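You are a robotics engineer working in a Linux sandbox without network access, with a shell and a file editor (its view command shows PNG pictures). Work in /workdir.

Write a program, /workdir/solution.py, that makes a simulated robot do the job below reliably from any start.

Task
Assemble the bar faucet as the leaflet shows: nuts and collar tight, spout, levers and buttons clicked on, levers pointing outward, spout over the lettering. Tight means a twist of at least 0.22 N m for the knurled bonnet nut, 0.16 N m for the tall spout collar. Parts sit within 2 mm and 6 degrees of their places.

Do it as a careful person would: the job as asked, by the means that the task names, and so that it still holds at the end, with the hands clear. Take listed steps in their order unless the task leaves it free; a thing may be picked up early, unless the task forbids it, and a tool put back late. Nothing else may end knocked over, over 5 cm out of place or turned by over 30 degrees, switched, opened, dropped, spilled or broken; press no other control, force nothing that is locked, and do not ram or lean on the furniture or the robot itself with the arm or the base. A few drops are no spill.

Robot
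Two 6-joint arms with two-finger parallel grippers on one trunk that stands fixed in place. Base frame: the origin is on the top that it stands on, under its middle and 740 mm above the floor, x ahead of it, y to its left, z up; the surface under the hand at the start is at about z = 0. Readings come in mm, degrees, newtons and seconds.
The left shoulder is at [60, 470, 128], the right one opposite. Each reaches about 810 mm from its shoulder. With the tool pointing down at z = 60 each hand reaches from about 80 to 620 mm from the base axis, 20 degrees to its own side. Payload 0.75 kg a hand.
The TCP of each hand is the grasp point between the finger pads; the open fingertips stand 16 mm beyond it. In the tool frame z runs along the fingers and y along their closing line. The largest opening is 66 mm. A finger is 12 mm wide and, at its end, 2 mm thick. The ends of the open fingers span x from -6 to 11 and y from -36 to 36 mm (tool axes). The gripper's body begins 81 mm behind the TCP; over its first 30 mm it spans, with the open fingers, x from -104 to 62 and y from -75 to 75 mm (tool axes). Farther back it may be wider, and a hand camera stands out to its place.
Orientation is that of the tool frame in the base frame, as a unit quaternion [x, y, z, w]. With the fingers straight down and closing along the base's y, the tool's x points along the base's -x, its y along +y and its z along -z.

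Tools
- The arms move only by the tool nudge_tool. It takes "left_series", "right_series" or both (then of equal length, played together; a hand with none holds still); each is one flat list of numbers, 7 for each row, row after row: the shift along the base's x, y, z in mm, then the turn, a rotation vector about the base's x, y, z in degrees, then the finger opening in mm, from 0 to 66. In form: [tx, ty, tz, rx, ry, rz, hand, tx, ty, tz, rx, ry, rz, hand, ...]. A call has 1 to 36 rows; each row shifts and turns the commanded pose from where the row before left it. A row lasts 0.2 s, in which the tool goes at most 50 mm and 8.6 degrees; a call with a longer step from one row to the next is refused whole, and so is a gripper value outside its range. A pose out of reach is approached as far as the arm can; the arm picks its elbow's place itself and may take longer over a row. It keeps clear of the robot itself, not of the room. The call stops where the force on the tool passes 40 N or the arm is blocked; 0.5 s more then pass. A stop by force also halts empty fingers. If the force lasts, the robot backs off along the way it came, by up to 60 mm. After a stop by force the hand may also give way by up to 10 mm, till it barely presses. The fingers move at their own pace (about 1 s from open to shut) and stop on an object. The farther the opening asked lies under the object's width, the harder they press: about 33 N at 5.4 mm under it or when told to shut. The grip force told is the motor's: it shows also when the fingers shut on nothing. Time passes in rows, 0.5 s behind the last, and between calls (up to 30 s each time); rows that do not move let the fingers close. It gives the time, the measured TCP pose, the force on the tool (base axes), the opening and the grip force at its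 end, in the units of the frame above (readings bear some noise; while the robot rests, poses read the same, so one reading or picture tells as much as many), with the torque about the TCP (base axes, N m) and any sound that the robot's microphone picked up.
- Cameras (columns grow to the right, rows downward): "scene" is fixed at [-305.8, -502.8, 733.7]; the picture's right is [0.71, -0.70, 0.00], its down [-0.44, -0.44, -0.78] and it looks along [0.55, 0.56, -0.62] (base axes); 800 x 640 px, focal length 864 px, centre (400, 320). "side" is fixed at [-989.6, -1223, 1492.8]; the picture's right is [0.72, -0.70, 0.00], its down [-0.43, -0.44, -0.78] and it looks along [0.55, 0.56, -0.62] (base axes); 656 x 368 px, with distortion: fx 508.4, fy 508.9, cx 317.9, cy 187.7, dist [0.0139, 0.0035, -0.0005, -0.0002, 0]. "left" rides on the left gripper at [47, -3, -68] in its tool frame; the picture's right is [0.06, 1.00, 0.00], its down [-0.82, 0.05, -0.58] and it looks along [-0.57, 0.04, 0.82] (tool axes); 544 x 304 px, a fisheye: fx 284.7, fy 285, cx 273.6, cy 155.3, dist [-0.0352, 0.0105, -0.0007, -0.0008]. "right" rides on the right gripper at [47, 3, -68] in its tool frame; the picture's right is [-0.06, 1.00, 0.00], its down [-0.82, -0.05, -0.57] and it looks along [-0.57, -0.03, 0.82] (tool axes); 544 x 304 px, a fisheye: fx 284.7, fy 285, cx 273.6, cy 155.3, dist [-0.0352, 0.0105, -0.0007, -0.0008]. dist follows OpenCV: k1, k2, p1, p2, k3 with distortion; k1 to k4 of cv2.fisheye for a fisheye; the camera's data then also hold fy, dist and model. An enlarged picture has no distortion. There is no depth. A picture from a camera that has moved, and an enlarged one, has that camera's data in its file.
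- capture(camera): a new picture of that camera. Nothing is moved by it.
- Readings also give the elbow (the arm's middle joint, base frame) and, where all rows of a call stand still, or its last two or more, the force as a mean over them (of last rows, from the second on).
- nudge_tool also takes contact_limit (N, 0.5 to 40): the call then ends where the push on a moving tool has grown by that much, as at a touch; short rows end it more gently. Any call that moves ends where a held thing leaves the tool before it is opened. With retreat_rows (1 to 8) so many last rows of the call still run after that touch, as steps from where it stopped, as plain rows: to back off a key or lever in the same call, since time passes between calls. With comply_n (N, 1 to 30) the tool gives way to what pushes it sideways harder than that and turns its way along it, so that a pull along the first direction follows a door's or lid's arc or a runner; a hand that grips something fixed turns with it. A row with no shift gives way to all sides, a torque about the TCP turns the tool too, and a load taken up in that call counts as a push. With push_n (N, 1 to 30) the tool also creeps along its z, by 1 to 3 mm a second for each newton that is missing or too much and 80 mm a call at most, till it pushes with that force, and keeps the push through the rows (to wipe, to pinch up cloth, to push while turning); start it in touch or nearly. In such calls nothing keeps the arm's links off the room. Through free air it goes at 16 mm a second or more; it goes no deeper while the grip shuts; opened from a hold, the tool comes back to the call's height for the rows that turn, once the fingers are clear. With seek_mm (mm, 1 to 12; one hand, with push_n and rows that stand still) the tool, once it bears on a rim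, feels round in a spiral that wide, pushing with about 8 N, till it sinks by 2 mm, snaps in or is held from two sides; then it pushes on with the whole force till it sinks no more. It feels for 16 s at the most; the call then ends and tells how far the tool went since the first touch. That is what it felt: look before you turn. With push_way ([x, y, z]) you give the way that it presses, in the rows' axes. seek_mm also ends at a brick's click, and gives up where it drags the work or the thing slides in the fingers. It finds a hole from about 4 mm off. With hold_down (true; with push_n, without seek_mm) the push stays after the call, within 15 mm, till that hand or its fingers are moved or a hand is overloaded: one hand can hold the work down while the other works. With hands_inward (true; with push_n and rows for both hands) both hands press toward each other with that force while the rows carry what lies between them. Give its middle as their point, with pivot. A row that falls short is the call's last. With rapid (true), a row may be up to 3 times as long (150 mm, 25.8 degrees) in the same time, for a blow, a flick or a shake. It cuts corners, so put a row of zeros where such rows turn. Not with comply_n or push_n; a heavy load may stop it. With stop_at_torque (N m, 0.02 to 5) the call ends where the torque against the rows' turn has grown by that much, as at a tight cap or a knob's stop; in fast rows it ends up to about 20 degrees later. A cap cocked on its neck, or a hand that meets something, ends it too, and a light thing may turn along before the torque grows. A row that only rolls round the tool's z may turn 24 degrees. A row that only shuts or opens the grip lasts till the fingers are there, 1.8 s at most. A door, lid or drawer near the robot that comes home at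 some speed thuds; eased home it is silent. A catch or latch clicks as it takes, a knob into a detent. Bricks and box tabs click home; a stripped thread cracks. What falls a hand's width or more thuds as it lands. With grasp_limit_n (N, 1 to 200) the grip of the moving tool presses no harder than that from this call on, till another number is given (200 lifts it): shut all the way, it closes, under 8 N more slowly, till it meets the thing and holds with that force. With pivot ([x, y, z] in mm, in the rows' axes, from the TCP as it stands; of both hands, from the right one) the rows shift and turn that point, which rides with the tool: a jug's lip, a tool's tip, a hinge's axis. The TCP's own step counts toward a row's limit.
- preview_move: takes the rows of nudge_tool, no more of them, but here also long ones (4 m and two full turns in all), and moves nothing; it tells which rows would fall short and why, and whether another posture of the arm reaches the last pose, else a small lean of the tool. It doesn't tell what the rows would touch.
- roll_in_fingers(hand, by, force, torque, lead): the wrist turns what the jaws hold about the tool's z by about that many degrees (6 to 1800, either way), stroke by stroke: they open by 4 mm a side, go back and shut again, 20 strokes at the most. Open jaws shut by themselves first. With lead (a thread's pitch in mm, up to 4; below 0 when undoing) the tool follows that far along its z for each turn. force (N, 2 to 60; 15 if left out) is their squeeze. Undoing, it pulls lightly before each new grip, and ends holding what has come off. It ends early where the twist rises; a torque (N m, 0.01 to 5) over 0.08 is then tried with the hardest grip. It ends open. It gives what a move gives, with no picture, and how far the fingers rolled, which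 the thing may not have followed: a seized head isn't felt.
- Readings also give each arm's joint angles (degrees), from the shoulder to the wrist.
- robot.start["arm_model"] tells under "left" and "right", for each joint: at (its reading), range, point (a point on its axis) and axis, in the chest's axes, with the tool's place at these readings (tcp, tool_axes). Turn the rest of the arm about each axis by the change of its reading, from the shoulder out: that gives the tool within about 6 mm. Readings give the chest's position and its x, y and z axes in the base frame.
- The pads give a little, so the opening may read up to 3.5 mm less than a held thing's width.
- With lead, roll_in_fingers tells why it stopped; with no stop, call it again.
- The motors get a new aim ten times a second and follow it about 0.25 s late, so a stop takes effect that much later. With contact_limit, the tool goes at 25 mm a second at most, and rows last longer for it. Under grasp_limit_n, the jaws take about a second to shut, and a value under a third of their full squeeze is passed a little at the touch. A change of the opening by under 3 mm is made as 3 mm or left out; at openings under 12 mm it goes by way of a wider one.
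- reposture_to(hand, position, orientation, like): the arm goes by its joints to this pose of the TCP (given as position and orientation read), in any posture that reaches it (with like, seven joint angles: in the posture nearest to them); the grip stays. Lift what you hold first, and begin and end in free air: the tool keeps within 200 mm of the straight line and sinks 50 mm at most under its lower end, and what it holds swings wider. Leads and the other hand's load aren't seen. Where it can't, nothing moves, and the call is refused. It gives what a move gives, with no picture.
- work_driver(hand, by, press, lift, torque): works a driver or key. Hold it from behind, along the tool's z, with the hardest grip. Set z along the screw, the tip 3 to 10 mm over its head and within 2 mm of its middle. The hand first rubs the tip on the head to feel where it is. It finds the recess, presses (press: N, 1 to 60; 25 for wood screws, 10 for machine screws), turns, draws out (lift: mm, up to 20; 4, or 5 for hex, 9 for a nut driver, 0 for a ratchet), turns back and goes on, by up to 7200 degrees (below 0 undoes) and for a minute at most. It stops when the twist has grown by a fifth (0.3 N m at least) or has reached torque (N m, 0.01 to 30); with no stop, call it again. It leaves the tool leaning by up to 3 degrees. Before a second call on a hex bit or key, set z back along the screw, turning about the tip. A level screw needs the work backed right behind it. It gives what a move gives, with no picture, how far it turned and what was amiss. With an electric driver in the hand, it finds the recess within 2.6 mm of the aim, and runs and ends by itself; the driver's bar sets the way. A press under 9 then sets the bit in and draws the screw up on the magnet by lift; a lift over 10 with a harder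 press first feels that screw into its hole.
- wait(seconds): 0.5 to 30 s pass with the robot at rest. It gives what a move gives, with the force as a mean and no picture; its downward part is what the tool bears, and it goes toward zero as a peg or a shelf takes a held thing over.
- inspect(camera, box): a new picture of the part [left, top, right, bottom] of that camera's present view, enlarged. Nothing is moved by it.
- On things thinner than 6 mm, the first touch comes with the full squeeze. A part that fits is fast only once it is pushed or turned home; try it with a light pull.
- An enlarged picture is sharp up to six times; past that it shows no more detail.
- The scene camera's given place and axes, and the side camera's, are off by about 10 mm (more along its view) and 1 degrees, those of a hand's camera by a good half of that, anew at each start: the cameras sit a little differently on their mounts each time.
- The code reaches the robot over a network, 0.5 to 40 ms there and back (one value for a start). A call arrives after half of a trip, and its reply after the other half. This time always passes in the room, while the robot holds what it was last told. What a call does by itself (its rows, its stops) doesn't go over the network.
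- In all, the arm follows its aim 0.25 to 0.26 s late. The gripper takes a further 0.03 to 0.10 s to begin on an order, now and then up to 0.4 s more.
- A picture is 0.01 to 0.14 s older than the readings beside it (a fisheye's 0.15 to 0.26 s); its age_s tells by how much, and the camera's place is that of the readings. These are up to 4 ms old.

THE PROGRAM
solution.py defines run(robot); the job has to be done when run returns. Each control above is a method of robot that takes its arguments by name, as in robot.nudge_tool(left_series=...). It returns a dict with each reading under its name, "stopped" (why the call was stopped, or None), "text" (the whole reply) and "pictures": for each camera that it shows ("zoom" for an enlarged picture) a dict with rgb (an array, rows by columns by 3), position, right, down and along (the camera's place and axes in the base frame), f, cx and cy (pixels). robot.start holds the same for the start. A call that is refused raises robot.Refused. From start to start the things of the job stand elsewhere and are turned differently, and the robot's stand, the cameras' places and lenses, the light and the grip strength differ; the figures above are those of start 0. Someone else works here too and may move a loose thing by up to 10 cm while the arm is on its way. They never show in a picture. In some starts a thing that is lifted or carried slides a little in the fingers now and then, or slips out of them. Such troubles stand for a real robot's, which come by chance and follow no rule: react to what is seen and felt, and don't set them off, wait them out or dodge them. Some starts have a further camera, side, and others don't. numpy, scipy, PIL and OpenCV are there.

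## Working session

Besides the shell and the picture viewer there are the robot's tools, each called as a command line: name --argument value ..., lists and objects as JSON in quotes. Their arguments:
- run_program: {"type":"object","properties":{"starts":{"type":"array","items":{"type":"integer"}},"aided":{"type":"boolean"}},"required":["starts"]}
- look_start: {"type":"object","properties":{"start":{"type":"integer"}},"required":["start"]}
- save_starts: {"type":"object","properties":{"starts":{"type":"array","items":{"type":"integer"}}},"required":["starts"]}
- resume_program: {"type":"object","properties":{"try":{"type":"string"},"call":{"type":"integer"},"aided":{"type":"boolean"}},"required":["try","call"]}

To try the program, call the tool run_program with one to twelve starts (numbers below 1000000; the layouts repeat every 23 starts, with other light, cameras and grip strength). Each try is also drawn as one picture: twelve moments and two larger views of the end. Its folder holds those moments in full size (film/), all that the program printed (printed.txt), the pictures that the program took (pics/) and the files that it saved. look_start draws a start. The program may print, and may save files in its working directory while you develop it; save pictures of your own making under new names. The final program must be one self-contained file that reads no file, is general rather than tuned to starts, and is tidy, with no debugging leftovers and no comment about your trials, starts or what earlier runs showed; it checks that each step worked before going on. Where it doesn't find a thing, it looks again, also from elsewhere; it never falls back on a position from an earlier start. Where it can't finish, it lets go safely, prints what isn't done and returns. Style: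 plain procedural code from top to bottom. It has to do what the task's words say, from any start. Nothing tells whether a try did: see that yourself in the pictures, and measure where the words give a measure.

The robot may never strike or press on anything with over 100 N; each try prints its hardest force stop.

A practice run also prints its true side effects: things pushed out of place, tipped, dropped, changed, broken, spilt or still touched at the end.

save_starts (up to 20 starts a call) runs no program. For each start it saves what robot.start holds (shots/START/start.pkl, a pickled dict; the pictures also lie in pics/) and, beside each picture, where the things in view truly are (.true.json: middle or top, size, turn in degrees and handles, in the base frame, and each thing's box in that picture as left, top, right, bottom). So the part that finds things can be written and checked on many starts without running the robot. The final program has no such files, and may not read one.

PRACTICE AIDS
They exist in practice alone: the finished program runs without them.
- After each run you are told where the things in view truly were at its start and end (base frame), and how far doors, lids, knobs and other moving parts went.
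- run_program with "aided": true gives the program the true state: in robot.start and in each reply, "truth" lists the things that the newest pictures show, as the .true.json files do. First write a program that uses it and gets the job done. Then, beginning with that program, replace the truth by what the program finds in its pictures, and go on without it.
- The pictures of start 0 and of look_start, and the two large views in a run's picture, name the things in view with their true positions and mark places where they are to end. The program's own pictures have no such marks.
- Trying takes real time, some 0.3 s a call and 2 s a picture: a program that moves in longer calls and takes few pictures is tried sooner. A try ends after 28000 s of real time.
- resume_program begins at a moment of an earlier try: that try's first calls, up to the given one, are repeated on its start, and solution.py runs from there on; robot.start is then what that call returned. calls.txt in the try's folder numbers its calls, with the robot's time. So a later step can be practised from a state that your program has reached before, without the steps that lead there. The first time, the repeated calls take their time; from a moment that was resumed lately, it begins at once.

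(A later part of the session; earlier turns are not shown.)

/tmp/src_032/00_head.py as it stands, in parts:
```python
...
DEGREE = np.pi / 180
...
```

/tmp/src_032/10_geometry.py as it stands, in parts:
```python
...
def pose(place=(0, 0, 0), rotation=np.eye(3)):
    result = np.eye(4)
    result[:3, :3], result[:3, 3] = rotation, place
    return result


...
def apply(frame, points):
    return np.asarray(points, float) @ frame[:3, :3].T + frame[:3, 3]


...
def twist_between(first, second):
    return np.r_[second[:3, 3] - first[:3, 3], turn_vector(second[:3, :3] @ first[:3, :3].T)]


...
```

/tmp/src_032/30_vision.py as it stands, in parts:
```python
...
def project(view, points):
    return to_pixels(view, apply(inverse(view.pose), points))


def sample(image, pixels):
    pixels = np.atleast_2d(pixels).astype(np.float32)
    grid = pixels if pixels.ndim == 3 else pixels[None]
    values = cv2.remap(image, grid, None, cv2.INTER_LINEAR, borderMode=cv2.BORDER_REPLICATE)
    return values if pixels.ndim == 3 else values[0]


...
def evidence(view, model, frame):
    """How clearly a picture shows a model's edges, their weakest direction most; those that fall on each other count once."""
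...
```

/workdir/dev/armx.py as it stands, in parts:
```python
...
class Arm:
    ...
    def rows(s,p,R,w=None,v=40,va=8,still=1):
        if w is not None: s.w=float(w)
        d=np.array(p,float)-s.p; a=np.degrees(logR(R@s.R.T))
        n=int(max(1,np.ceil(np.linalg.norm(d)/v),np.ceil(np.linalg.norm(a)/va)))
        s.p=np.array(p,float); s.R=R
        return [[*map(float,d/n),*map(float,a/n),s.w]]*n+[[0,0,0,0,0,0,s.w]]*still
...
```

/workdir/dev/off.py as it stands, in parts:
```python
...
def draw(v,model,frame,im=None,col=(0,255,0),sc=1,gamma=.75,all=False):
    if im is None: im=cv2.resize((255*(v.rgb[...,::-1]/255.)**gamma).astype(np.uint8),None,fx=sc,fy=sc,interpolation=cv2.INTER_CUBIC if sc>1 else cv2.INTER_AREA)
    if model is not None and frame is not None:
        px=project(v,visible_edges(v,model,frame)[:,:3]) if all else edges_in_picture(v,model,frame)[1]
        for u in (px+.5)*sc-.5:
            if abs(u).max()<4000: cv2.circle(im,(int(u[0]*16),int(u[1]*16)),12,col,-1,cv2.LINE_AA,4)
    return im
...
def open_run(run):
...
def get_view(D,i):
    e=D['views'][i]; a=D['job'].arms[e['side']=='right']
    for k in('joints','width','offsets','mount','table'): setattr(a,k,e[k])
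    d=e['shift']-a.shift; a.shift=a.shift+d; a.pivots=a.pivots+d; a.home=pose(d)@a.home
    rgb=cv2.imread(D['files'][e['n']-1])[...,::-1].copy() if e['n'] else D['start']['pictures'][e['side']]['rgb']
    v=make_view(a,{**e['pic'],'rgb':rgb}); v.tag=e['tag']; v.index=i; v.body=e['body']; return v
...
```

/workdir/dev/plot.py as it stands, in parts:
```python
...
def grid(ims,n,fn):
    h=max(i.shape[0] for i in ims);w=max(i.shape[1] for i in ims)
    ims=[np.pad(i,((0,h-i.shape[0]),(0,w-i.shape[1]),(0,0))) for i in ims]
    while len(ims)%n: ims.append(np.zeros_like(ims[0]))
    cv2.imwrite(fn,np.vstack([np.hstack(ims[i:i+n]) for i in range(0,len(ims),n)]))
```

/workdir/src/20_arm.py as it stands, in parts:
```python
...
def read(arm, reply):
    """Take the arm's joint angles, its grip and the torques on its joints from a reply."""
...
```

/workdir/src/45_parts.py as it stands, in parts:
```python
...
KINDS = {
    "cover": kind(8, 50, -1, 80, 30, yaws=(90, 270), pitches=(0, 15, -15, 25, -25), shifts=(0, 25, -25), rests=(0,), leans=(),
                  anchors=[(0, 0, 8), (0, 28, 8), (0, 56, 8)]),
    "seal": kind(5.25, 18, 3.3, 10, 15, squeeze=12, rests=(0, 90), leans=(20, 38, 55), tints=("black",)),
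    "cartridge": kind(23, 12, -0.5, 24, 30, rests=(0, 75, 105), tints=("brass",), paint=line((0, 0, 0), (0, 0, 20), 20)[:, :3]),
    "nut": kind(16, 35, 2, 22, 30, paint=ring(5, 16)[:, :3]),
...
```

run_program --starts '[4,3,1,6]'

```text
start 4: the program ran to its end; ended at 1566 s after 1117 calls; force stops 0; side effects: none; picture: runs/035_start4/film.png
truly, at the start (base frame, mm): brass tap body middle [321.0, 10.0, 36.0], turned -92.0 degrees; chrome deck cover middle [490.0, 291.0, 15.0], turned -21.0 degrees; seat seal middle [175.0, 429.0, 5.0], turned 40.0 degrees; seat seal middle [212.0, 1.0, 5.0], turned 53.0 degrees; seat seal middle [278.0, 378.0, 9.0], turned -145.0 degrees; valve cartridge middle [325.0, 305.0, 33.0], turned -90.0 degrees; valve cartridge middle [398.0, 154.0, 33.0], turned 80.0 degrees; knurled bonnet nut middle [329.0, -371.0, 16.0], turned 30.0 degrees; knurled bonnet nut middle [213.0, -68.0, 16.0], turned -81.0 degrees; tall spout collar middle [232.0, -382.0, 18.0], turned -175.0 degrees; red banded lever middle [310.0, -202.0, 24.0], turned -90.0 degrees; blue banded lever middle [452.0, 47.0, 14.0], turned -118.0 degrees; index button middle [430.0, -165.0, 16.0], turned -90.0 degrees; index button middle [430.0, -225.0, 16.0], turned -90.0 degrees; gooseneck spout middle [375.0, -310.0, 100.0], turned -90.0 degrees; spout parts board middle [335.0, -240.0, 27.0], turned -90.0 degrees
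truly, at the end (base frame, mm): brass tap body middle [318.0, 9.0, 36.0], turned -92.0 degrees; chrome deck cover middle [317.0, 8.0, 44.0], turned -92.0 degrees; valve cartridge middle [316.0, -42.0, 80.0], turned 178.0 degrees; valve cartridge middle [319.0, 60.0, 80.0], turned 48.0 degrees; knurled bonnet nut middle [316.0, -42.0, 70.0], turned -164.0 degrees; knurled bonnet nut middle [320.0, 59.0, 70.0], turned -140.0 degrees; tall spout collar middle [318.0, 9.0, 76.0], turned -108.0 degrees; red banded lever middle [320.0, 84.0, 101.0], turned -92.0 degrees; blue banded lever middle [315.0, -67.0, 101.0], turned -92.0 degrees; index button middle [320.0, 59.0, 116.0], turned -62.0 degrees; index button middle [316.0, -42.0, 116.0], turned -68.0 degrees; gooseneck spout middle [277.0, 11.0, 146.0], turned -93.0 degrees; spout parts board middle [335.0, -240.0, 27.0], turned -90.0 degrees; valve parts board middle [335.0, 260.0, 5.0], turned -90.0 degrees
#366 cart-1: there is no room to mount the cartridge as it is held
#396 cart-1: there is no room to mount the cartridge as it is held
#429 cart-1: there is no room to mount the cartridge as it is held
#462 cart-1: there is no room to mount the cartridge as it is held
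The faucet is assembled.
calls 1117 pics 400 real 1492 cpu 208

start 3: the program ran to its end; ended at 1589 s after 1108 calls; force stops 0; side effects: none; picture: runs/035_start3/film.png
truly, at the start (base frame, mm): brass tap body middle [307.0, 2.0, 36.0], turned -90.0 degrees; chrome deck cover middle [476.0, 299.0, 17.0], turned -165.0 degrees; seat seal middle [319.0, 453.0, 5.0], turned -105.0 degrees; seat seal middle [336.0, 125.0, 5.0], turned -64.0 degrees; seat seal middle [174.0, 137.0, 5.0], turned -140.0 degrees; valve cartridge middle [335.0, 301.0, 33.0], turned -88.0 degrees; valve cartridge middle [189.0, 183.0, 23.0], turned 129.0 degrees; knurled bonnet nut middle [253.0, -408.0, 16.0], turned 57.0 degrees; knurled bonnet nut middle [517.0, -249.0, 16.0], turned 47.0 degrees; tall spout collar middle [172.0, -251.0, 18.0], turned -53.0 degrees; red banded lever middle [310.0, -202.0, 24.0], turned -90.0 degrees; blue banded lever middle [166.0, -366.0, 14.0], turned -148.0 degrees; index button middle [430.0, -165.0, 16.0], turned -90.0 degrees; index button middle [430.0, -225.0, 16.0], turned -90.0 degrees; gooseneck spout middle [375.0, -310.0, 100.0], turned -90.0 degrees; spout parts board middle [335.0, -240.0, 27.0], turned -90.0 degrees
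truly, at the end (base frame, mm): brass tap body middle [305.0, 3.0, 36.0], turned -89.0 degrees; chrome deck cover middle [305.0, 4.0, 44.0], turned -90.0 degrees; seat seal middle [305.0, 54.0, 51.0], turned 152.0 degrees; seat seal middle [305.0, 3.0, 51.0], turned -98.0 degrees; valve cartridge middle [304.0, 54.0, 80.0], turned -118.0 degrees; valve cartridge middle [305.0, -48.0, 80.0], turned 84.0 degrees; knurled bonnet nut middle [305.0, -48.0, 70.0], turned 122.0 degrees; knurled bonnet nut middle [304.0, 54.0, 70.0], turned 6.0 degrees; tall spout collar middle [305.0, 3.0, 76.0], turned -82.0 degrees; red banded lever middle [304.0, 79.0, 101.0], turned -90.0 degrees; blue banded lever middle [306.0, -72.0, 101.0], turned -89.0 degrees; index button middle [304.0, 54.0, 116.0], turned -44.0 degrees; index button middle [305.0, -48.0, 116.0], turned -75.0 degrees; gooseneck spout middle [263.0, 2.0, 146.0], turned -89.0 degrees; valve parts board middle [347.0, 256.0, 5.0], turned -88.0 degrees; spout parts board middle [334.0, -240.0, 27.0], turned -90.0 degrees
#361 cart-1: the cartridge is no longer there
#405 cart-1: the cartridge is no longer there
#420 cart-1: the cartridge is no longer there
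#432 cart-1: the cartridge is no longer there
#741 leve1: the lever is no longer there
#773 leve1: the lever slipped out of the fingers
#852 leve-1: there is no room to mount the lever as it is held
The faucet is assembled.
calls 1108 pics 419 real 1526 cpu 235

start 1: the program ran to its end; ended at 2214 s after 1531 calls; force stops 0; side effects: none; picture: runs/035_start1/film.png
truly, at the start (base frame, mm): brass tap body middle [330.0, -1.0, 36.0], turned -88.0 degrees; chrome deck cover middle [370.0, 246.0, 18.0], turned 180.0 degrees; seat seal middle [206.0, 30.0, 5.0], turned 147.0 degrees; seat seal middle [163.0, 113.0, 5.0], turned -106.0 degrees; seat seal middle [219.0, 141.0, 10.0], turned 35.0 degrees; valve cartridge middle [320.0, 307.0, 33.0], turned -88.0 degrees; valve cartridge middle [197.0, 231.0, 23.0], turned 9.0 degrees; knurled bonnet nut middle [172.0, -284.0, 16.0], turned 8.0 degrees; knurled bonnet nut middle [479.0, -336.0, 16.0], turned 156.0 degrees; tall spout collar middle [211.0, -47.0, 18.0], turned 13.0 degrees; red banded lever middle [310.0, -202.0, 24.0], turned -90.0 degrees; blue banded lever middle [163.0, -136.0, 14.0], turned -160.0 degrees; index button middle [430.0, -165.0, 16.0], turned -90.0 degrees; index button middle [430.0, -225.0, 16.0], turned -90.0 degrees; gooseneck spout middle [375.0, -310.0, 100.0], turned -90.0 degrees; valve parts board middle [332.0, 263.0, 5.0], turned -88.0 degrees
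truly, at the end (base frame, mm): brass tap body middle [327.0, -3.0, 36.0], turned -88.0 degrees; chrome deck cover middle [327.0, -2.0, 44.0], turned 92.0 degrees; seat seal middle [327.0, -3.0, 51.0], turned 136.0 degrees; seat seal middle [329.0, -53.0, 51.0], turned -73.0 degrees; seat seal middle [326.0, 48.0, 51.0], turned -175.0 degrees; valve cartridge middle [326.0, 48.0, 80.0], turned -117.0 degrees; valve cartridge middle [329.0, -54.0, 80.0], turned 26.0 degrees; knurled bonnet nut middle [326.0, 48.0, 70.0], turned -14.0 degrees; knurled bonnet nut middle [329.0, -54.0, 70.0], turned -97.0 degrees; tall spout collar middle [327.0, -3.0, 76.0], turned 84.0 degrees; red banded lever middle [325.0, 73.0, 101.0], turned -88.0 degrees; blue banded lever middle [329.0, -78.0, 101.0], turned -89.0 degrees; index button middle [326.0, 48.0, 116.0], turned -43.0 degrees; index button middle [329.0, -54.0, 116.0], turned -49.0 degrees; gooseneck spout middle [288.0, -200.0, 20.0], turned -117.0 degrees; spout parts board middle [335.0, -240.0, 27.0], turned -90.0 degrees
#559 nut-1: the nut slipped out of the fingers
#802 leve-1: the lever is no longer there
#1054 spou0: the spout does not go on
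#1121 spou0: the spout does not go on
#1185 spou0: the spout does not go on
#1245 spou0: the spout does not go on
#1313 spou0: the spout does not go on
#1382 spou0: the spout does not go on
#1444 spou0: the spout does not go on
#1507 spou0: the spout does not go on
Not done: the spout at the middle port.
calls 1531 pics 478 real 2163 cpu 242

start 6: the program ran to its end; ended at 2031 s after 1430 calls; force stops 3, the hardest at 40 N; side effects: none; picture: runs/035_start6/film.png
truly, at the start (base frame, mm): brass tap body middle [303.0, -44.0, 36.0], turned -88.0 degrees; chrome deck cover middle [416.0, 236.0, 17.0], turned -158.0 degrees; seat seal middle [197.0, 168.0, 15.0], turned 180.0 degrees; seat seal middle [133.0, 218.0, 5.0], turned -170.0 degrees; seat seal middle [408.0, -96.0, 5.0], turned -15.0 degrees; valve cartridge middle [275.0, 255.0, 33.0], turned -90.0 degrees; valve cartridge middle [139.0, 164.0, 23.0], turned -161.0 degrees; knurled bonnet nut middle [125.0, -296.0, 16.0], turned 160.0 degrees; knurled bonnet nut middle [326.0, -427.0, 16.0], turned -153.0 degrees; tall spout collar middle [176.0, -154.0, 18.0], turned 121.0 degrees; red banded lever middle [260.0, -252.0, 24.0], turned -90.0 degrees; blue banded lever middle [455.0, -392.0, 14.0], turned -41.0 degrees; index button middle [380.0, -215.0, 16.0], turned -90.0 degrees; index button middle [380.0, -275.0, 16.0], turned -90.0 degrees; gooseneck spout middle [325.0, -360.0, 100.0], turned -90.0 degrees; valve parts board middle [285.0, 210.0, 5.0], turned -90.0 degrees
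truly, at the end (base frame, mm): brass tap body middle [300.0, -45.0, 36.0], turned -88.0 degrees; chrome deck cover middle [299.0, -44.0, 44.0], turned 92.0 degrees; seat seal middle [298.0, 6.0, 51.0], turned -177.0 degrees; seat seal middle [301.0, -96.0, 51.0], turned 176.0 degrees; seat seal middle [300.0, -45.0, 51.0], turned -139.0 degrees; valve cartridge middle [298.0, 6.0, 80.0], turned -103.0 degrees; valve cartridge middle [301.0, -96.0, 80.0], turned -174.0 degrees; knurled bonnet nut middle [298.0, 6.0, 70.0], turned -178.0 degrees; knurled bonnet nut middle [302.0, -96.0, 70.0], turned -13.0 degrees; tall spout collar middle [300.0, -45.0, 76.0], turned -82.0 degrees; red banded lever middle [297.0, 31.0, 101.0], turned -88.0 degrees; blue banded lever middle [302.0, -120.0, 101.0], turned -90.0 degrees; index button middle [298.0, 6.0, 116.0], turned -57.0 degrees; index button middle [302.0, -96.0, 116.0], turned -57.0 degrees; gooseneck spout middle [332.0, -291.0, 46.0], turned 84.0 degrees; spout parts board middle [284.0, -288.0, 27.0], turned -90.0 degrees
#208 seal1: the seal is no longer there
#1001 spou0: the spout does not go on
#1062 spou0: the spout does not go on
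#1120 spou0: the spout does not go on
#1179 spou0: the spout does not go on
#1239 spou0: the spout does not go on
#1297 spou0: the spout does not go on
#1355 spou0: the spout does not go on
#1414 spou0: the spout does not go on
Not done: the spout at the middle port.
calls 1430 pics 472 real 2025 cpu 231
```

```bash
cd /workdir; ./lg 035_start1 985 1060 150 | grep -v "^#[0-9]* v[0-9]* fit" | head -60; echo; ./lg 035_start4 1040 1117 150 | grep -E "watch|sink|bring|press|check"
```

```text
#990 v366 -> examine ( spout [419.3 -307.1 54.3] tilt 5 yaw 1 minf) cpu 2.3
#990 v366 -> plan_for plan right cost 63 slant 48 place False
#990 v366 take_hold right ( spout [419.3 -307.1 54.3] tilt 5 yaw 1 minf) [-0. -11.1 23.6] tilt 132 yaw 90
#1001 v368 -> take_hold w 13.1 tq [-0.6 -1.8 0.4 -0.1 0.1 -0. ]
#1002 v368 -> sight_held False [-10.2 0.1 24.5] z [7.4 -0. -6.7]
#1004 v369 -> sight_body [327.9 -1. 71.6] tilt 0 yaw 2
#1006 v370 -> watch_spout True [-14.4 1.9 23.7] z [7.6 0. -6.5] at [0.4 -2.3 84.1] tilt 3 yaw 1
#1009 v371 -> watch_spout True [-15.9 3.2 24. ] z [7.6 0. -6.5] at [2.1 -0.5 77.6] tilt 1 yaw 0
#1011 v371 -> bring_over [0.2 0.5 73.4] tilt 1 yaw 0 cpu 1.2
#1015 v371 -> sink False [0.4 1.8 61.6] tilt 1 yaw -1 w 13.1 tq [0.2 -5.5 -4.1 0. 0.6 0.1]
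#1018 v372 -> watch_spout True [-15.6 3.8 23.7] z [7.6 -0. -6.4] at [1.6 -0.5 90.1] tilt 1 yaw 1
#1021 v373 -> sight_body [328.1 -0.6 71.8] tilt 0 yaw 2
#1023 v374 -> watch_spout True [-15.7 4.3 24. ] z [7.6 -0. -6.5] at [0.4 -0.2 91.9] tilt 0 yaw 0
#1027 v375 -> watch_spout True [-16. 4.4 24.2] z [7.6 -0.1 -6.5] at [-0.8 -0.4 79.1] tilt 1 yaw -1
#1029 v375 -> bring_over [-0.2 -0.1 67.5] tilt 1 yaw 0
#1032 v375 -> sink False [1.2 1.5 61.2] tilt 1 yaw -1 w 12.8 tq [-0.7 -4.6 -3.7 -0. 0.3 -0. ]
#1035 v376 -> watch_spout True [-16.1 4.6 24.2] z [7.7 -0.1 -6.4] at [0.2 -0.4 84. ] tilt 1 yaw 1
#1038 v377 -> sight_body [328. -0.8 71.9] tilt 0 yaw 2
#1040 v378 -> watch_spout True [-16. 4.9 23.7] z [7.7 -0.1 -6.4] at [0.3 -0.7 91.1] tilt 0 yaw -0
#1045 v379 -> watch_spout True [-16.1 4.7 23.6] z [7.7 -0.2 -6.4] at [-2.1 -0.5 78.5] tilt 1 yaw -1
#1047 v379 -> bring_over [-0.1 0.6 69.4] tilt 0 yaw 0
#1051 v379 -> sink False [0.8 1.8 61.2] tilt 1 yaw 0 w 12.8 tq [-0.7 -5.2 -1.7 0.2 -0.5 0.1]
#1054 v380 -> watch_spout True [-16.1 4.6 23.7] z [7.7 -0.2 -6.3] at [-1.1 -0.1 87.6] tilt 1 yaw 1
#1054 v380 recover <spout 0>
#1054 v380 free_hand left
#1054 v380 free_hand right
#1055 v380 regain_body left
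#1059 v382 carry_out <spout 0>

#1046 v382 -> bring_over [0.2 -51.2 52.7] tilt 0 yaw 30
#1048 v382 -> sink True [-0.6 -50.2 45.3] tilt 0 yaw 30 w 14.8 tq [-0.7 2.8 -1.7 0.1 0.3 -0. ]
#1050 v382 check <button -1> right
#1052 v384 -> check_part [0.4 -50.7 44.4] tilt 0 yaw 30
#1062 v385 -> press_home True tip [4.1 -53. 50.9]
#1064 v385 check <button -1> right
#1066 v387 -> check_part [0.2 -50.8 43.9] tilt 0 yaw 30
#1092 v399 -> watch_spout True [-14.3 0.4 21.1] z [7.6 0.1 -6.5] at [-1. -1.5 85.9] tilt 2 yaw 1
#1096 v400 -> watch_spout True [-14.8 1.1 21.7] z [7.6 0.1 -6.5] at [0.2 0.2 78.3] tilt 0 yaw 0
#1098 v400 -> bring_over [-0.5 -0.4 72.8] tilt 0 yaw 0 cpu 1.1
#1106 v400 -> sink True [1. -0.7 28.1] tilt 0 yaw -0 w 12.9 tq [-0.9 -1.8 -2.2 -0.2 0.2 -0.2]
#1108 v400 -> press_home True tip [-0. 4.5 41.3]
#1110 v400 check <spout 0> right
#1114 v402 -> check_part [-0.1 0.1 28. ] tilt 0 yaw -0
```

```bash
cd /workdir; ./lg 035_start6 935 1002 150 | grep -E "watch|sink|bring|press|check|take_hold|!!"; echo; ./lg 035_start3 1040 1117 150 | grep -E "watch|sink|bring|press|check"; cat dev/sv.py
```

```text
#941 v362 -> take_hold w 13.0 tq [-0.5 -2.1 -1.5 -0.1 0.2 -0.1]
#946 v364 -> watch_spout True [-14.2 3. 22.2] z [7.7 0. -6.3] at [1.8 -3.6 85.8] tilt 3 yaw 1
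#951 v365 -> watch_spout True [-15.6 4.2 22.7] z [7.7 -0.1 -6.3] at [1. -0.6 77.7] tilt 0 yaw 1
#959 v365 -> bring_over [-0.1 0.5 71.9] tilt 0 yaw 0 cpu 1.2
#963 v365 -> sink False [0.6 1.8 61.9] tilt 1 yaw -0 w 13.0 tq [-0.5 -5.7 -3.7 -0.1 0.3 -0. ]
#966 v366 -> watch_spout True [-15.7 4.8 22.2] z [7.8 -0.1 -6.3] at [-0.2 -0.4 89.5] tilt 1 yaw 0
#971 v368 -> watch_spout True [-15.5 5.2 22.3] z [7.8 -0.1 -6.3] at [0.6 0.3 88.1] tilt 0 yaw -0
#975 v369 -> watch_spout True [-15.3 4.8 22.2] z [7.8 -0.1 -6.3] at [-0.4 -0.5 79.4] tilt 0 yaw 0
#977 v369 -> bring_over [-0.5 -0.1 73.2] tilt 0 yaw 0 cpu 1.0
#981 v369 -> sink False [0.5 1.8 61.7] tilt 1 yaw -0 w 13.0 tq [-0.5 -5.1 -5.1 -0. 0.6 0. ]
#984 v370 -> watch_spout True [-15.5 5. 22.1] z [7.8 -0.1 -6.3] at [1.8 -1.4 87.4] tilt 1 yaw 0
#989 v372 -> watch_spout True [-15.1 5.2 21.8] z [7.8 -0.1 -6.3] at [0.4 -0.6 92.7] tilt 0 yaw 0
#993 v373 -> watch_spout True [-15.2 4.6 21.9] z [7.8 -0.1 -6.2] at [-1.8 -0.7 80.2] tilt 1 yaw -1
#995 v373 -> bring_over [0.5 0.1 70.7] tilt 0 yaw 0 cpu 1.0
#998 v373 -> sink False [0.3 1.4 61.6] tilt 1 yaw -1 w 13.0 tq [-0.3 -4.9 -2.9 0. 0.5 0.1]
#1001 v374 -> watch_spout True [-15. 5.1 21.6] z [7.8 -0.1 -6.2] at [0.6 -1.5 89.5] tilt 1 yaw -0

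#1066 v414 -> watch_spout True [-13.2 0.6 21.8] z [7.3 0.2 -6.9] at [0.2 -4.5 87.2] tilt 2 yaw 1 cpu 1.5
#1069 v415 -> watch_spout True [-11.5 -0.7 21.2] z [7.2 0.3 -6.9] at [-2. -0.2 82.1] tilt 1 yaw -1 cpu 1.5
#1071 v415 -> bring_over [0.1 0.4 73. ] tilt 0 yaw 0 cpu 3.4
#1080 v415 -> sink True [-0.6 0.8 29.3] tilt 0 yaw 0 w 12.9 tq [2.1 -3.8 -2.4 0.2 0.7 0.2]
#1082 v415 -> press_home True tip [-0.7 3.7 41.1]
#1084 v415 check <spout 0> right
#1088 v417 -> check_part [0.5 -0.2 25.9] tilt 0 yaw -11
#1100 v419 -> press_home True tip [-1.4 2.1 41.2]
#1102 v419 check <spout 0> right
#1105 v421 -> check_part [0.5 -0.6 25.9] tilt 0 yaw 0
# montage of a run's views: sv.py run "selection" [size] [x: no fits]; draws the best fit made on each
exec(open('dev/off.py').read())
D=open_run(sys.argv[1]); N=len(D['views']); sel=eval(sys.argv[2]); S=int(sys.argv[3]) if len(sys.argv)>3 else 300; ims=[]
if isinstance(sel,str): sel=[i for i,e in enumerate(D['views']) if sel in e['tag']]
for i in sel:
    v=get_view(D,i%N); im=draw(v,None,None); t='%d #%d %s'%(i%N,D['views'][i]['call'],v.tag[:5]+v.tag[5:].split('/')[-1])
    fs=[f for f in D['fits'] if i%N==f['views'][-1] and f['found']]
    if fs:
        f=max(fs,key=lambda f:(f['found'].merit/100-.2)*f['found'].count**.5); t+=' %s %.2f'%(f.get('name','')[:4],f['found'].score)
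        if len(sys.argv)<=4: draw(v,f['model'],f['found'].pose,im)
    ims.append(text(cv2.resize(im,(S,S*im.shape[0]//im.shape[1]),interpolation=cv2.INTER_AREA if S<im.shape[1] else cv2.INTER_CUBIC),t))
grid(ims,max(1,1500//S),'m0.png')
```

```bash
cd /workdir; cat > dev/w3.py <<'E'
exec(open('dev/off.py').read())
ims=[]
for run,sel in eval(sys.argv[1]):
    D=open_run(run)
    for i in sel:
        v=get_view(D,i); im=draw(v,None,None,sc=1)
        for f in D['fits']:
            if f['views'][-1]==i and f['found']:
                draw(v,f['model'],f['found'].pose,im,col=(0,255,0) if f.get('name')=='spout' else (0,0,255)); print(run,i,f.get('name'),'%.2f'%f['found'].score,f['found'].count,f['found'].pose[:3,3],twist_between(f['guess'],f['found'].pose)/np.repeat([1,DEGREE],3),'eye',v.pose[:3,3],v.size)
        ims.append(im)
grid(ims,2,'m0.png')
E
python dev/w3.py "[('035_start1',[370,375]),('035_start3',[414]),('035_start4',[399])]"
```

```text
035_start1 370 None 0.53 856 [326.96   0.23  72.1 ] [-0.95  1.19  0.49 -0.19  0.05  0.13] eye [152.76  74.8  396.12] [544 544]
035_start1 370 spout 0.49 194 [328.91  -0.26 149.72] [ 0.41  0.7  -0.86 -0.11 -0.11  0.01] eye [152.76  74.8  396.12] [544 544]
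035_start1 375 None 0.55 858 [327.21   0.1   72.11] [-0.93  0.75  0.36 -0.21  0.02  0.1 ] eye [154.77  73.42 389.28] [544 544]
035_start1 375 spout 0.52 189 [327.1   -0.36 156.13] [-0.72  1.03  0.29 -0.82 -0.31  0.75] eye [154.77  73.42 389.28] [544 544]
035_start3 414 None 0.51 853 [311.73   2.16  72.19] [-0.1  -0.07  0.55 -0.29  0.06 -0.11] eye [141.83  83.28 396.57] [544 544]
035_start3 414 spout 0.36 209 [309.62   2.01 154.31] [-1.36  1.1   2.18  0.08  0.93 -0.87] eye [141.83  83.28 396.57] [544 544]
035_start3 414 spout 0.35 209 [309.84   1.86 153.75] [-1.15  0.95  1.62  0.01  0.93 -0.76] eye [141.83  83.28 396.57] [544 544]
035_start4 399 None 0.52 858 [321.24  13.38  72.41] [ 1.84  1.12  0.67 -0.17 -0.08  0.13] eye [146.99  88.24 391.86] [544 544]
035_start4 399 spout 0.49 193 [321.26  13.66 150.69] [ 2.47  1.47 -0.08 -0.12 -0.4   0.31] eye [146.99  88.24 391.86] [544 544]
```

View /workdir/m0.png

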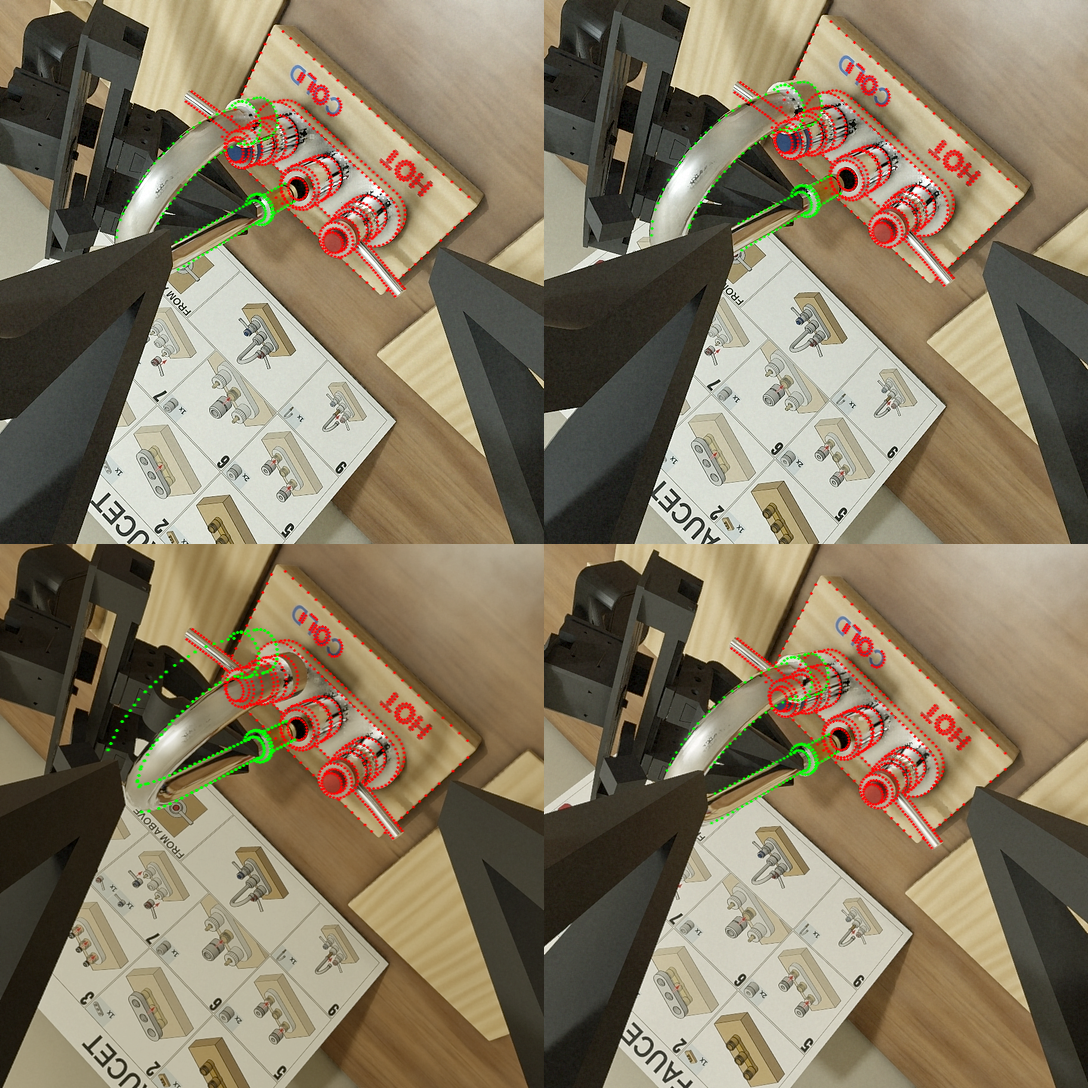

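```bash
cd /workdir; ./lg 035_start4 335 400 175 | grep -v -E " fit |free_hand" | head -50
```

```text
#337 v182 -> sight_held True [1.2 0. 12.9] z [-0.1 0. -10. ]
#339 v182 -> bring_over [-0.1 50.3 26.1] tilt 0 yaw -30
#342 v182 -> sink True [0.1 51. 7.2] tilt 0 yaw -30 w 10.9 tq [-0.9 -2.5 0.7 0.1 -0.5 0.1]
#344 v182 check <cartridge 1> left
#345 v183 -> sight_body [322.8 13.6 71.7] tilt 0 yaw -2
#346 v184 -> check_part [-0.3 51.3 9.5] tilt 0 yaw -30
#346 v184 carry_out <cartridge -1>
#346 v184 -> plan_for plan left cost 24 slant 0 place False cpu 2.5
#346 v184 examine left ( cartridge [320.7 311.8 32.9] tilt 1 yaw 0 m3.1)
#348 v185 -> identify at [320.7 311.8] ( cartridge [320.4 310.2 33.9] tilt 0 yaw 0 m3.3)
#354 v191 -> examine ( cartridge [320.4 310.2 33.9] tilt 0 yaw 0 m3.3) cpu 3.3
#354 v191 -> plan_for plan left cost 23 slant 0 place False cpu 1.9
#354 v191 take_hold left ( cartridge [320.4 310.2 33.9] tilt 0 yaw 0 m3.3) [2.9 -1.7 11.5] tilt 180 yaw 150
#364 v193 -> take_hold w 11.1 tq [0.1 -2. -1.6 -0. 0.1 -0.1]
#366 v194 -> sight_held True [2.7 0. 12.7] z [-0.1 -0. -10. ]
#366 v194 recover <cartridge -1>
#367 v194 regain_body right
#371 v196 put_away left
#373 v197 -> sight_held True [2.6 -0. 12.8] z [-0.2 0. -10. ]
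#373 v197 set_down left [320.5 309.6 33. ] tilt 0 yaw 0
#375 v198 -> sight_held True [2.5 0.1 12.9] z [-0.2 -0. -10. ]
#381 v198 carry_out <cartridge -1>
#381 v198 -> plan_for plan left cost 25 slant 0 place False cpu 2.7
#381 v198 examine left ( cartridge [319.6 308.1 33. ] tilt 0 yaw 0 m3.3)
#383 v199 -> identify at [319.6 308.1] ( cartridge [319.3 309.4 33.8] tilt 0 yaw 0 m2.7)
#385 v201 -> examine ( cartridge [319.3 309.4 33.8] tilt 0 yaw 0 m2.7) cpu 1.3
#385 v201 -> plan_for plan left cost 25 slant 0 place False cpu 2.0
#385 v201 take_hold left ( cartridge [319.3 309.4 33.8] tilt 0 yaw 0 m2.7) [3.3 0. 11.5] tilt 180 yaw 180
#394 v203 -> take_hold w 10.9 tq [-0. -1.8 1.5 0.1 -0.1 0. ]
#396 v204 -> sight_held True [3. -0.1 13.8] z [-0.1 0. -10. ]
#396 v204 recover <cartridge -1>
#397 v204 regain_body right
```

```bash
cd /workdir; ./lg 035_start3 345 470 160 | grep -v -E "free_hand|recover|regain_body|carry_out|fit asm" | head -70
```

```text
#345 v171 -> sight_body [313.1 0.9 72.5] tilt 0 yaw 0
#346 v172 fit cartridge 0.56 n78 moved [0.2 -0.2 -0.7 1. 0.6 0. ]
#346 v172 -> sight_held True [2.8 0.1 11.9] z [-0.5 0. -10. ]
#349 v173 fit cartridge 0.56 n78 moved [0. -0.1 -0.1 0.1 0.1 0. ]
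#349 v173 -> sight_held True [2.7 0.1 12. ] z [-0.5 0. -10. ]
#351 v173 -> bring_over [0.3 51.1 26.4] tilt 1 yaw -30
#355 v173 -> sink True [0.1 50.5 8.8] tilt 0 yaw -30 w 11.0 tq [0.4 -2. 0.1 -0. 0.2 -0. ]
#357 v173 check <cartridge 1> left
#358 v174 -> sight_body [313.3 1.5 72.3] tilt 0 yaw 0
#359 v175 -> check_part [-0.2 51.1 9.1] tilt 1 yaw -30
#359 v175 -> plan_for plan left cost -1 slant 0 place [170. 0. 22.] tilt 0 yaw -30 cpu 2.7
#359 v175 examine left ( cartridge [196.2 181.6 24. ] tilt 0 yaw 0 m3.4)
#368 v180 -> identify at [194. 182.] ( cartridge [195.3 181. 23.6] tilt 0 yaw 0 m2.9)
#371 v183 -> plan_for plan left cost -1 slant 0 place [170. 0. 22.] tilt 0 yaw -30 cpu 2.7
#371 v183 examine left ( cartridge [195.3 181. 23.6] tilt 0 yaw 0 m2.9)
#373 v184 -> identify at [195.3 181. ] ( cartridge [194.9 181. 25.3] tilt 0 yaw 0 m3.1)
#375 v186 -> examine ( cartridge [194.9 181. 25.3] tilt 0 yaw 0 m3.1) cpu 1.3
#375 v186 -> plan_for plan left cost -1 slant 0 place [170. 0. 22.] tilt 0 yaw -30 cpu 2.0
#375 v186 take_hold left ( cartridge [194.9 181. 25.3] tilt 0 yaw 0 m3.1) [1.7 -2.9 11.5] tilt 180 yaw 120
#377 v187 fit cartridge 0.62 n101 moved [-0. 0.4 -0.4 -0.6 0.1 -0. ]
#381 v188 fit cartridge 0.57 n105 moved [0.1 0. -0.4 -0.1 0. -0. ]
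#384 v188 -> take_hold w 11.0 tq [0.3 -2. -2.5 0. 0.4 -0. ]
#386 v189 fit cartridge 0.53 n78 moved [0.5 -0.8 -1.1 0.3 0.6 0. ]
#386 v189 -> sight_held True [1.7 -0. 13.3] z [-0.1 0.1 -10. ]
#386 v189 set_down left [170. 0. 22.] tilt 0 yaw -30
#388 v190 fit cartridge 0.56 n77 moved [0.1 0.3 0.4 -0.1 -0.3 -0. ]
#388 v190 -> sight_held True [2. 0.1 12.8] z [-0.1 -0. -10. ]
#402 v190 -> plan_for plan right cost 14 slant 0 place False cpu 2.6
#402 v190 examine right ( cartridge [170.4 -1.1 22. ] tilt 0 yaw -30 m3.1)
#417 v199 -> identify at [176. -4.] ( cartridge [171.5 1. 23.4] tilt 0 yaw -0 m2.6)
#418 v200 -> plan_for plan right cost 15 slant 0 place False cpu 2.6
#418 v200 examine right ( cartridge [171.5 1. 23.4] tilt 0 yaw -0 m2.6)
#429 v205 -> identify at [162. 2.] ( cartridge [170.6 -0.9 23.4] tilt 0 yaw 0 m3.2)
#429 v205 -> plan_for plan right cost 14 slant 0 place False cpu 2.7
#429 v205 examine right ( cartridge [170.6 -0.9 23.4] tilt 0 yaw 0 m3.2)
#440 v210 -> identify at [162. 2.] ( cartridge [171.1 -0.9 23.6] tilt 0 yaw -0 m3.2)
#440 v210 -> plan_for plan right cost 14 slant 0 place False cpu 2.6
#440 v210 examine right ( cartridge [171.1 -0.9 23.6] tilt 0 yaw -0 m3.2)
#443 v211 -> identify at [171.1 -0.9] ( cartridge [170.6 1.1 25. ] tilt 1 yaw -0 m3.2)
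#446 v214 -> examine ( cartridge [170.6 1.1 25. ] tilt 1 yaw -0 m3.2) cpu 2.2
#446 v214 -> plan_for plan right cost 14 slant 0 place False cpu 2.0
#446 v214 take_hold right ( cartridge [170.6 1.1 25. ] tilt 1 yaw -0 m3.2) [0.9 3.2 11.5] tilt 180 yaw -105
#448 v215 fit cartridge 0.60 n99 moved [0.4 -0.3 0.5 0.9 0.2 0. ]
#451 v216 fit cartridge 0.55 n105 moved [-0.2 0. -0.4 0.4 -0.2 0. ]
#455 v216 -> take_hold w 10.8 tq [-0.4 -1.3 2. 0.1 -0.2 0. ]
#457 v217 fit cartridge 0.49 n69 moved [0.2 0.6 -1.4 -1.5 0.4 -0. ]
#457 v217 -> sight_held True [2.4 -0. 11.7] z [-0.2 -0. -10. ]
#459 v218 -> sight_body [313.3 0.8 72.2] tilt 0 yaw 0
#460 v219 fit cartridge 0.42 n70 moved [0.6 0.4 -0.5 0.5 -0.7 0. ]
#460 v219 fit cartridge 0.42 n70 moved [0.5 0.4 -0.4 0.7 -0.9 -0. ]
#460 v219 -> sight_held True [1.8 -0.3 12.2] z [-0.1 0. -10. ]
#463 v220 fit cartridge 0.46 n71 moved [0.1 0.1 -0.4 -0.5 0.4 -0. ]
#463 v220 -> sight_held True [1.6 -0.3 12.6] z [-0.2 0. -10. ]
#465 v220 -> bring_over [-0. -50.8 25.6] tilt 0 yaw -15 cpu 1.0
#468 v220 -> sink True [-0.1 -50.8 8.5] tilt 0 yaw -15 w 10.8 tq [0.1 -1.5 -1.9 -0.1 0.4 -0. ]
#470 v220 check <cartridge -1> right
```

```bash
cd /workdir; awk '{n=substr($1,2)+0; if(n>=359&&n<=443) print}' runs/035_start3/log.txt | grep -E "identify|TROUBLE" | cut -c1-150; python dev/sv.py 035_start3 "[175,190,200,205,210,183]" 370
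```

```text
#361 v176     -> identify at [196.2 181.6] None cpu 0.5
#361 v176  TROUBLE the cartridge is no longer there @ carry_out/fetch/examine/lose
#368 v180      -> identify at [194. 182.] ( cartridge [195.3 181.   23.6] tilt 0 yaw 0 m2.9) cpu 0.6
#369 v181      -> identify at [250. 110.] None cpu 0.6
#370 v182      -> identify at [226. 352.] None cpu 0.6
#371 v183      -> identify at [232. 144.] None cpu 0.5
#373 v184     -> identify at [195.3 181. ] ( cartridge [194.9 181.   25.3] tilt 0 yaw 0 m3.1) cpu 0.6
#375 v186      -> identify at [230. 146.] None cpu 0.5
#405 v191     -> identify at [170.4  -1.1] None cpu 0.6
#405 v191  TROUBLE the cartridge is no longer there @ carry_out/fetch/examine/lose
#412 v195      -> identify at [168.   2.] None cpu 0.6
#413 v196      -> identify at [ 214. -130.] None cpu 0.7
#414 v197      -> identify at [ 154. -208.] None cpu 0.5
#417 v199      -> identify at [176.  -4.] ( cartridge [171.5   1.   23.4] tilt 0 yaw -0 m2.6) cpu 0.5
#418 v200      -> identify at [234. 136.] None cpu 0.5
#420 v201     -> identify at [171.5   1. ] None cpu 0.7
#420 v201  TROUBLE the cartridge is no longer there @ carry_out/fetch/examine/lose
#429 v205      -> identify at [162.   2.] ( cartridge [170.6  -0.9  23.4] tilt 0 yaw 0 m3.2) cpu 0.5
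#432 v206     -> identify at [170.6  -0.9] None cpu 0.7
#432 v206  TROUBLE the cartridge is no longer there @ carry_out/fetch/examine/lose
#440 v210      -> identify at [162.   2.] ( cartridge [171.1  -0.9  23.6] tilt 0 yaw -0 m3.2) cpu 0.6
#443 v211     -> identify at [171.1  -0.9] ( cartridge [170.6   1.1  25. ] tilt 1 yaw -0 m3.2) cpu 0.6
```

View /workdir/m0.png

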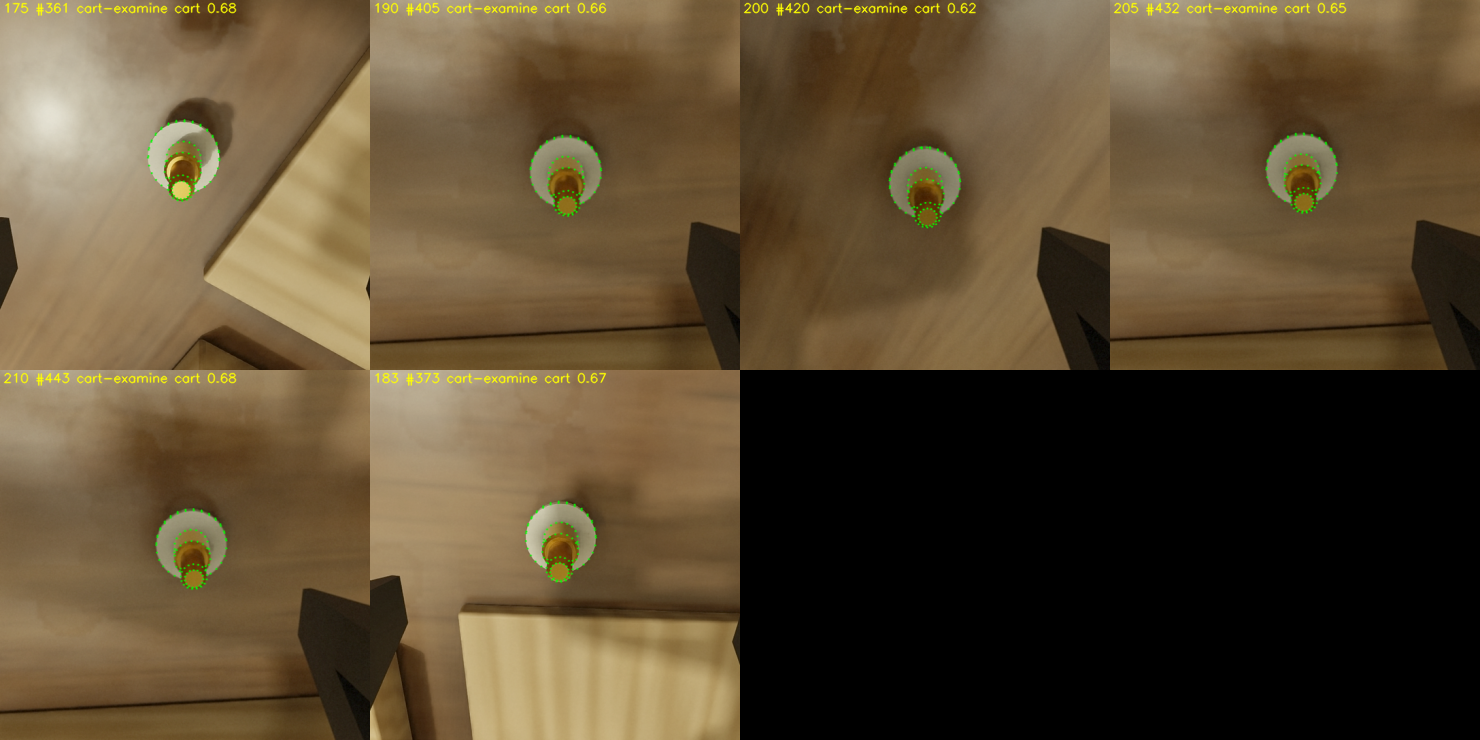

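```bash
cd /workdir; cat dev/g4.py | head -40; cat > dev/br.py <<'E'
exec(open('dev/off.py').read())
for run in sys.argv[1:]:
    D=open_run(run); rows={}
    cache={}
    for f in D['fits']:
        if f.get('name') in('cartridge','nut','collar') and f['found'] and f['found'].score>.55 and ('examine' in f['tag'] or 'identify' in f['tag']):
            i=f['views'][-1]
            if (i,f['name']) in cache: continue
            v=get_view(D,i); 
            if evidence(v,f['model'],f['found'].pose)<2.4: continue
            cache[i,f['name']]=1
            r,g,b=(sample(v.image,project(v,apply(f['found'].pose,KINDS[f['name']].paint)))-v.arm.table).T
            rows.setdefault(f['name'],[]).append((np.percentile(b-g,40),np.percentile(b-g+(v.arm.table[2]-v.arm.table[1]),40),np.median(r-g)))
    t=D['job'].arms[0].table; t2=D['job'].arms[1].table
    print(run,'table b-g %.2f %.2f'%(t[2]-t[1],t2[2]-t2[1]))
    for k,r in rows.items():
        r=np.array(r); print('   ',k,len(r),'rel',np.percentile(r[:,0],[0,50,100]),'abs',np.percentile(r[:,1],[0,50,100]),'redder',np.percentile(r[:,2],[0,50,100]))
E
python dev/br.py 035_start3 035_start1 035_start4 035_start6 032_start2 030_start5 030_start7 030_start0
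```

```text
# re-score the readings of runs with the present evidence()
exec(open('dev/off.py').read())
for run in sys.argv[1:]:
    D=open_run(run); s=int(run.split('start')[1]); T=true_things(s); tr=[]; fa=[]
    byview={}
    for f in D['fits']:
        if f['found'] and (f['tag'].endswith('identify') or f['tag'].endswith('examine')) and f.get('name') in KINDS and f['name']!='spout': byview.setdefault(f['views'][-1],[]).append(f)
    for i,fs in byview.items():
        v=get_view(D,i); R=[]
        for f in fs:
            k=f['name']; spec=KINDS[k]; sh=tint_shares(v,apply(f['found'].pose,spec.paint)); t=max(spec.tints or ("brass","red","blue"),key=sh.get)
            if (sh[t]>.4)==bool(spec.tints): R.append((evidence(v,MODELS[k],f['found'].pose),k,f['found'].pose))
        if not R: continue
        m,k,P=max(R,key=lambda r:r[0]); p=P[:3,3]
        ok=any(k in t['name'] and 'board' not in t['name'] and np.linalg.norm((p-t['centre'])[:2])<(42 if k=='lever' else 18) for t in T)
        if ok: tr.append('%s %.1f'%(k[:4],m))
        elif m>1: fa.append('%s %.1f v%d'%(k[:4],m,i))
    print(run,'TRUE',', '.join(sorted(tr))); print('   FALSE',', '.join(fa))
035_start3 table b-g -0.36 -0.36
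    nut 4 rel [-0.02 -0.    0.01] abs [-0.38 -0.36 -0.35] redder [0.   0.05 0.09]
    cartridge 14 rel [-0.61 -0.36 -0.27] abs [-0.97 -0.72 -0.63] redder [-0.01  0.24  0.28]
035_start1 table b-g -0.24 -0.25
    nut 9 rel [-0.13 -0.08  0.13] abs [-0.37 -0.34 -0.12] redder [-0.1   0.03  0.1 ]
    collar 1 rel [0.22 0.22 0.22] abs [-0.04 -0.04 -0.04] redder [-0.15 -0.15 -0.15]
    cartridge 6 rel [-0.75 -0.59 -0.49] abs [-0.99 -0.83 -0.73] redder [0.16 0.2  0.26]
035_start4 table b-g -0.29 -0.28
    nut 5 rel [-0.11 -0.1   0.1 ] abs [-0.4  -0.38 -0.18] redder [-0.16 -0.07  0.1 ]
    cartridge 9 rel [-0.73 -0.68 -0.62] abs [-1.02 -0.97 -0.91] redder [0.16 0.17 0.2 ]
    collar 2 rel [0.16 0.19 0.21] abs [-0.12 -0.09 -0.07] redder [-0.17 -0.16 -0.15]
035_start6 table b-g -0.28 -0.29
    nut 4 rel [-0.06 -0.02  0.18] abs [-0.35 -0.31 -0.11] redder [-0.12 -0.04  0.09]
    collar 2 rel [0.16 0.18 0.19] abs [-0.13 -0.12 -0.1 ] redder [-0.19 -0.17 -0.16]
    cartridge 6 rel [-0.65 -0.52 -0.36] abs [-0.93 -0.79 -0.63] redder [0.03 0.2  0.26]
032_start2 table b-g -0.33 -0.35
    nut 4 rel [-0.11 -0.08 -0.08] abs [-0.45 -0.43 -0.42] redder [0.04 0.09 0.12]
    cartridge 5 rel [-0.69 -0.67 -0.49] abs [-1.03 -1.   -0.84] redder [0.17 0.19 0.29]
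    collar 1 rel [0.23 0.23 0.23] abs [-0.12 -0.12 -0.12] redder [-0.19 -0.19 -0.19]
030_start5 table b-g -0.29 -0.31
    nut 6 rel [-0.08 -0.03  0.2 ] abs [-0.39 -0.34 -0.11] redder [-0.13 -0.07  0.09]
    cartridge 3 rel [-0.64 -0.62 -0.6 ] abs [-0.93 -0.9  -0.89] redder [0.06 0.13 0.18]
030_start7 table b-g -0.29 -0.29
    nut 5 rel [-0.1  -0.08  0.19] abs [-0.38 -0.36 -0.1 ] redder [-0.18 -0.04  0.09]
    cartridge 5 rel [-0.63 -0.58 -0.47] abs [-0.92 -0.87 -0.76] redder [0.01 0.17 0.25]
    collar 1 rel [0.17 0.17 0.17] abs [-0.12 -0.12 -0.12] redder [-0.15 -0.15 -0.15]
030_start0 table b-g -0.32 -0.38
    cartridge 4 rel [-0.63 -0.51 -0.32] abs [-0.95 -0.86 -0.71] redder [0.19 0.2  0.26]
    nut 7 rel [-0.04 -0.01  0.28] abs [-0.4  -0.36 -0.11] redder [-0.17 -0.    0.1 ]
```

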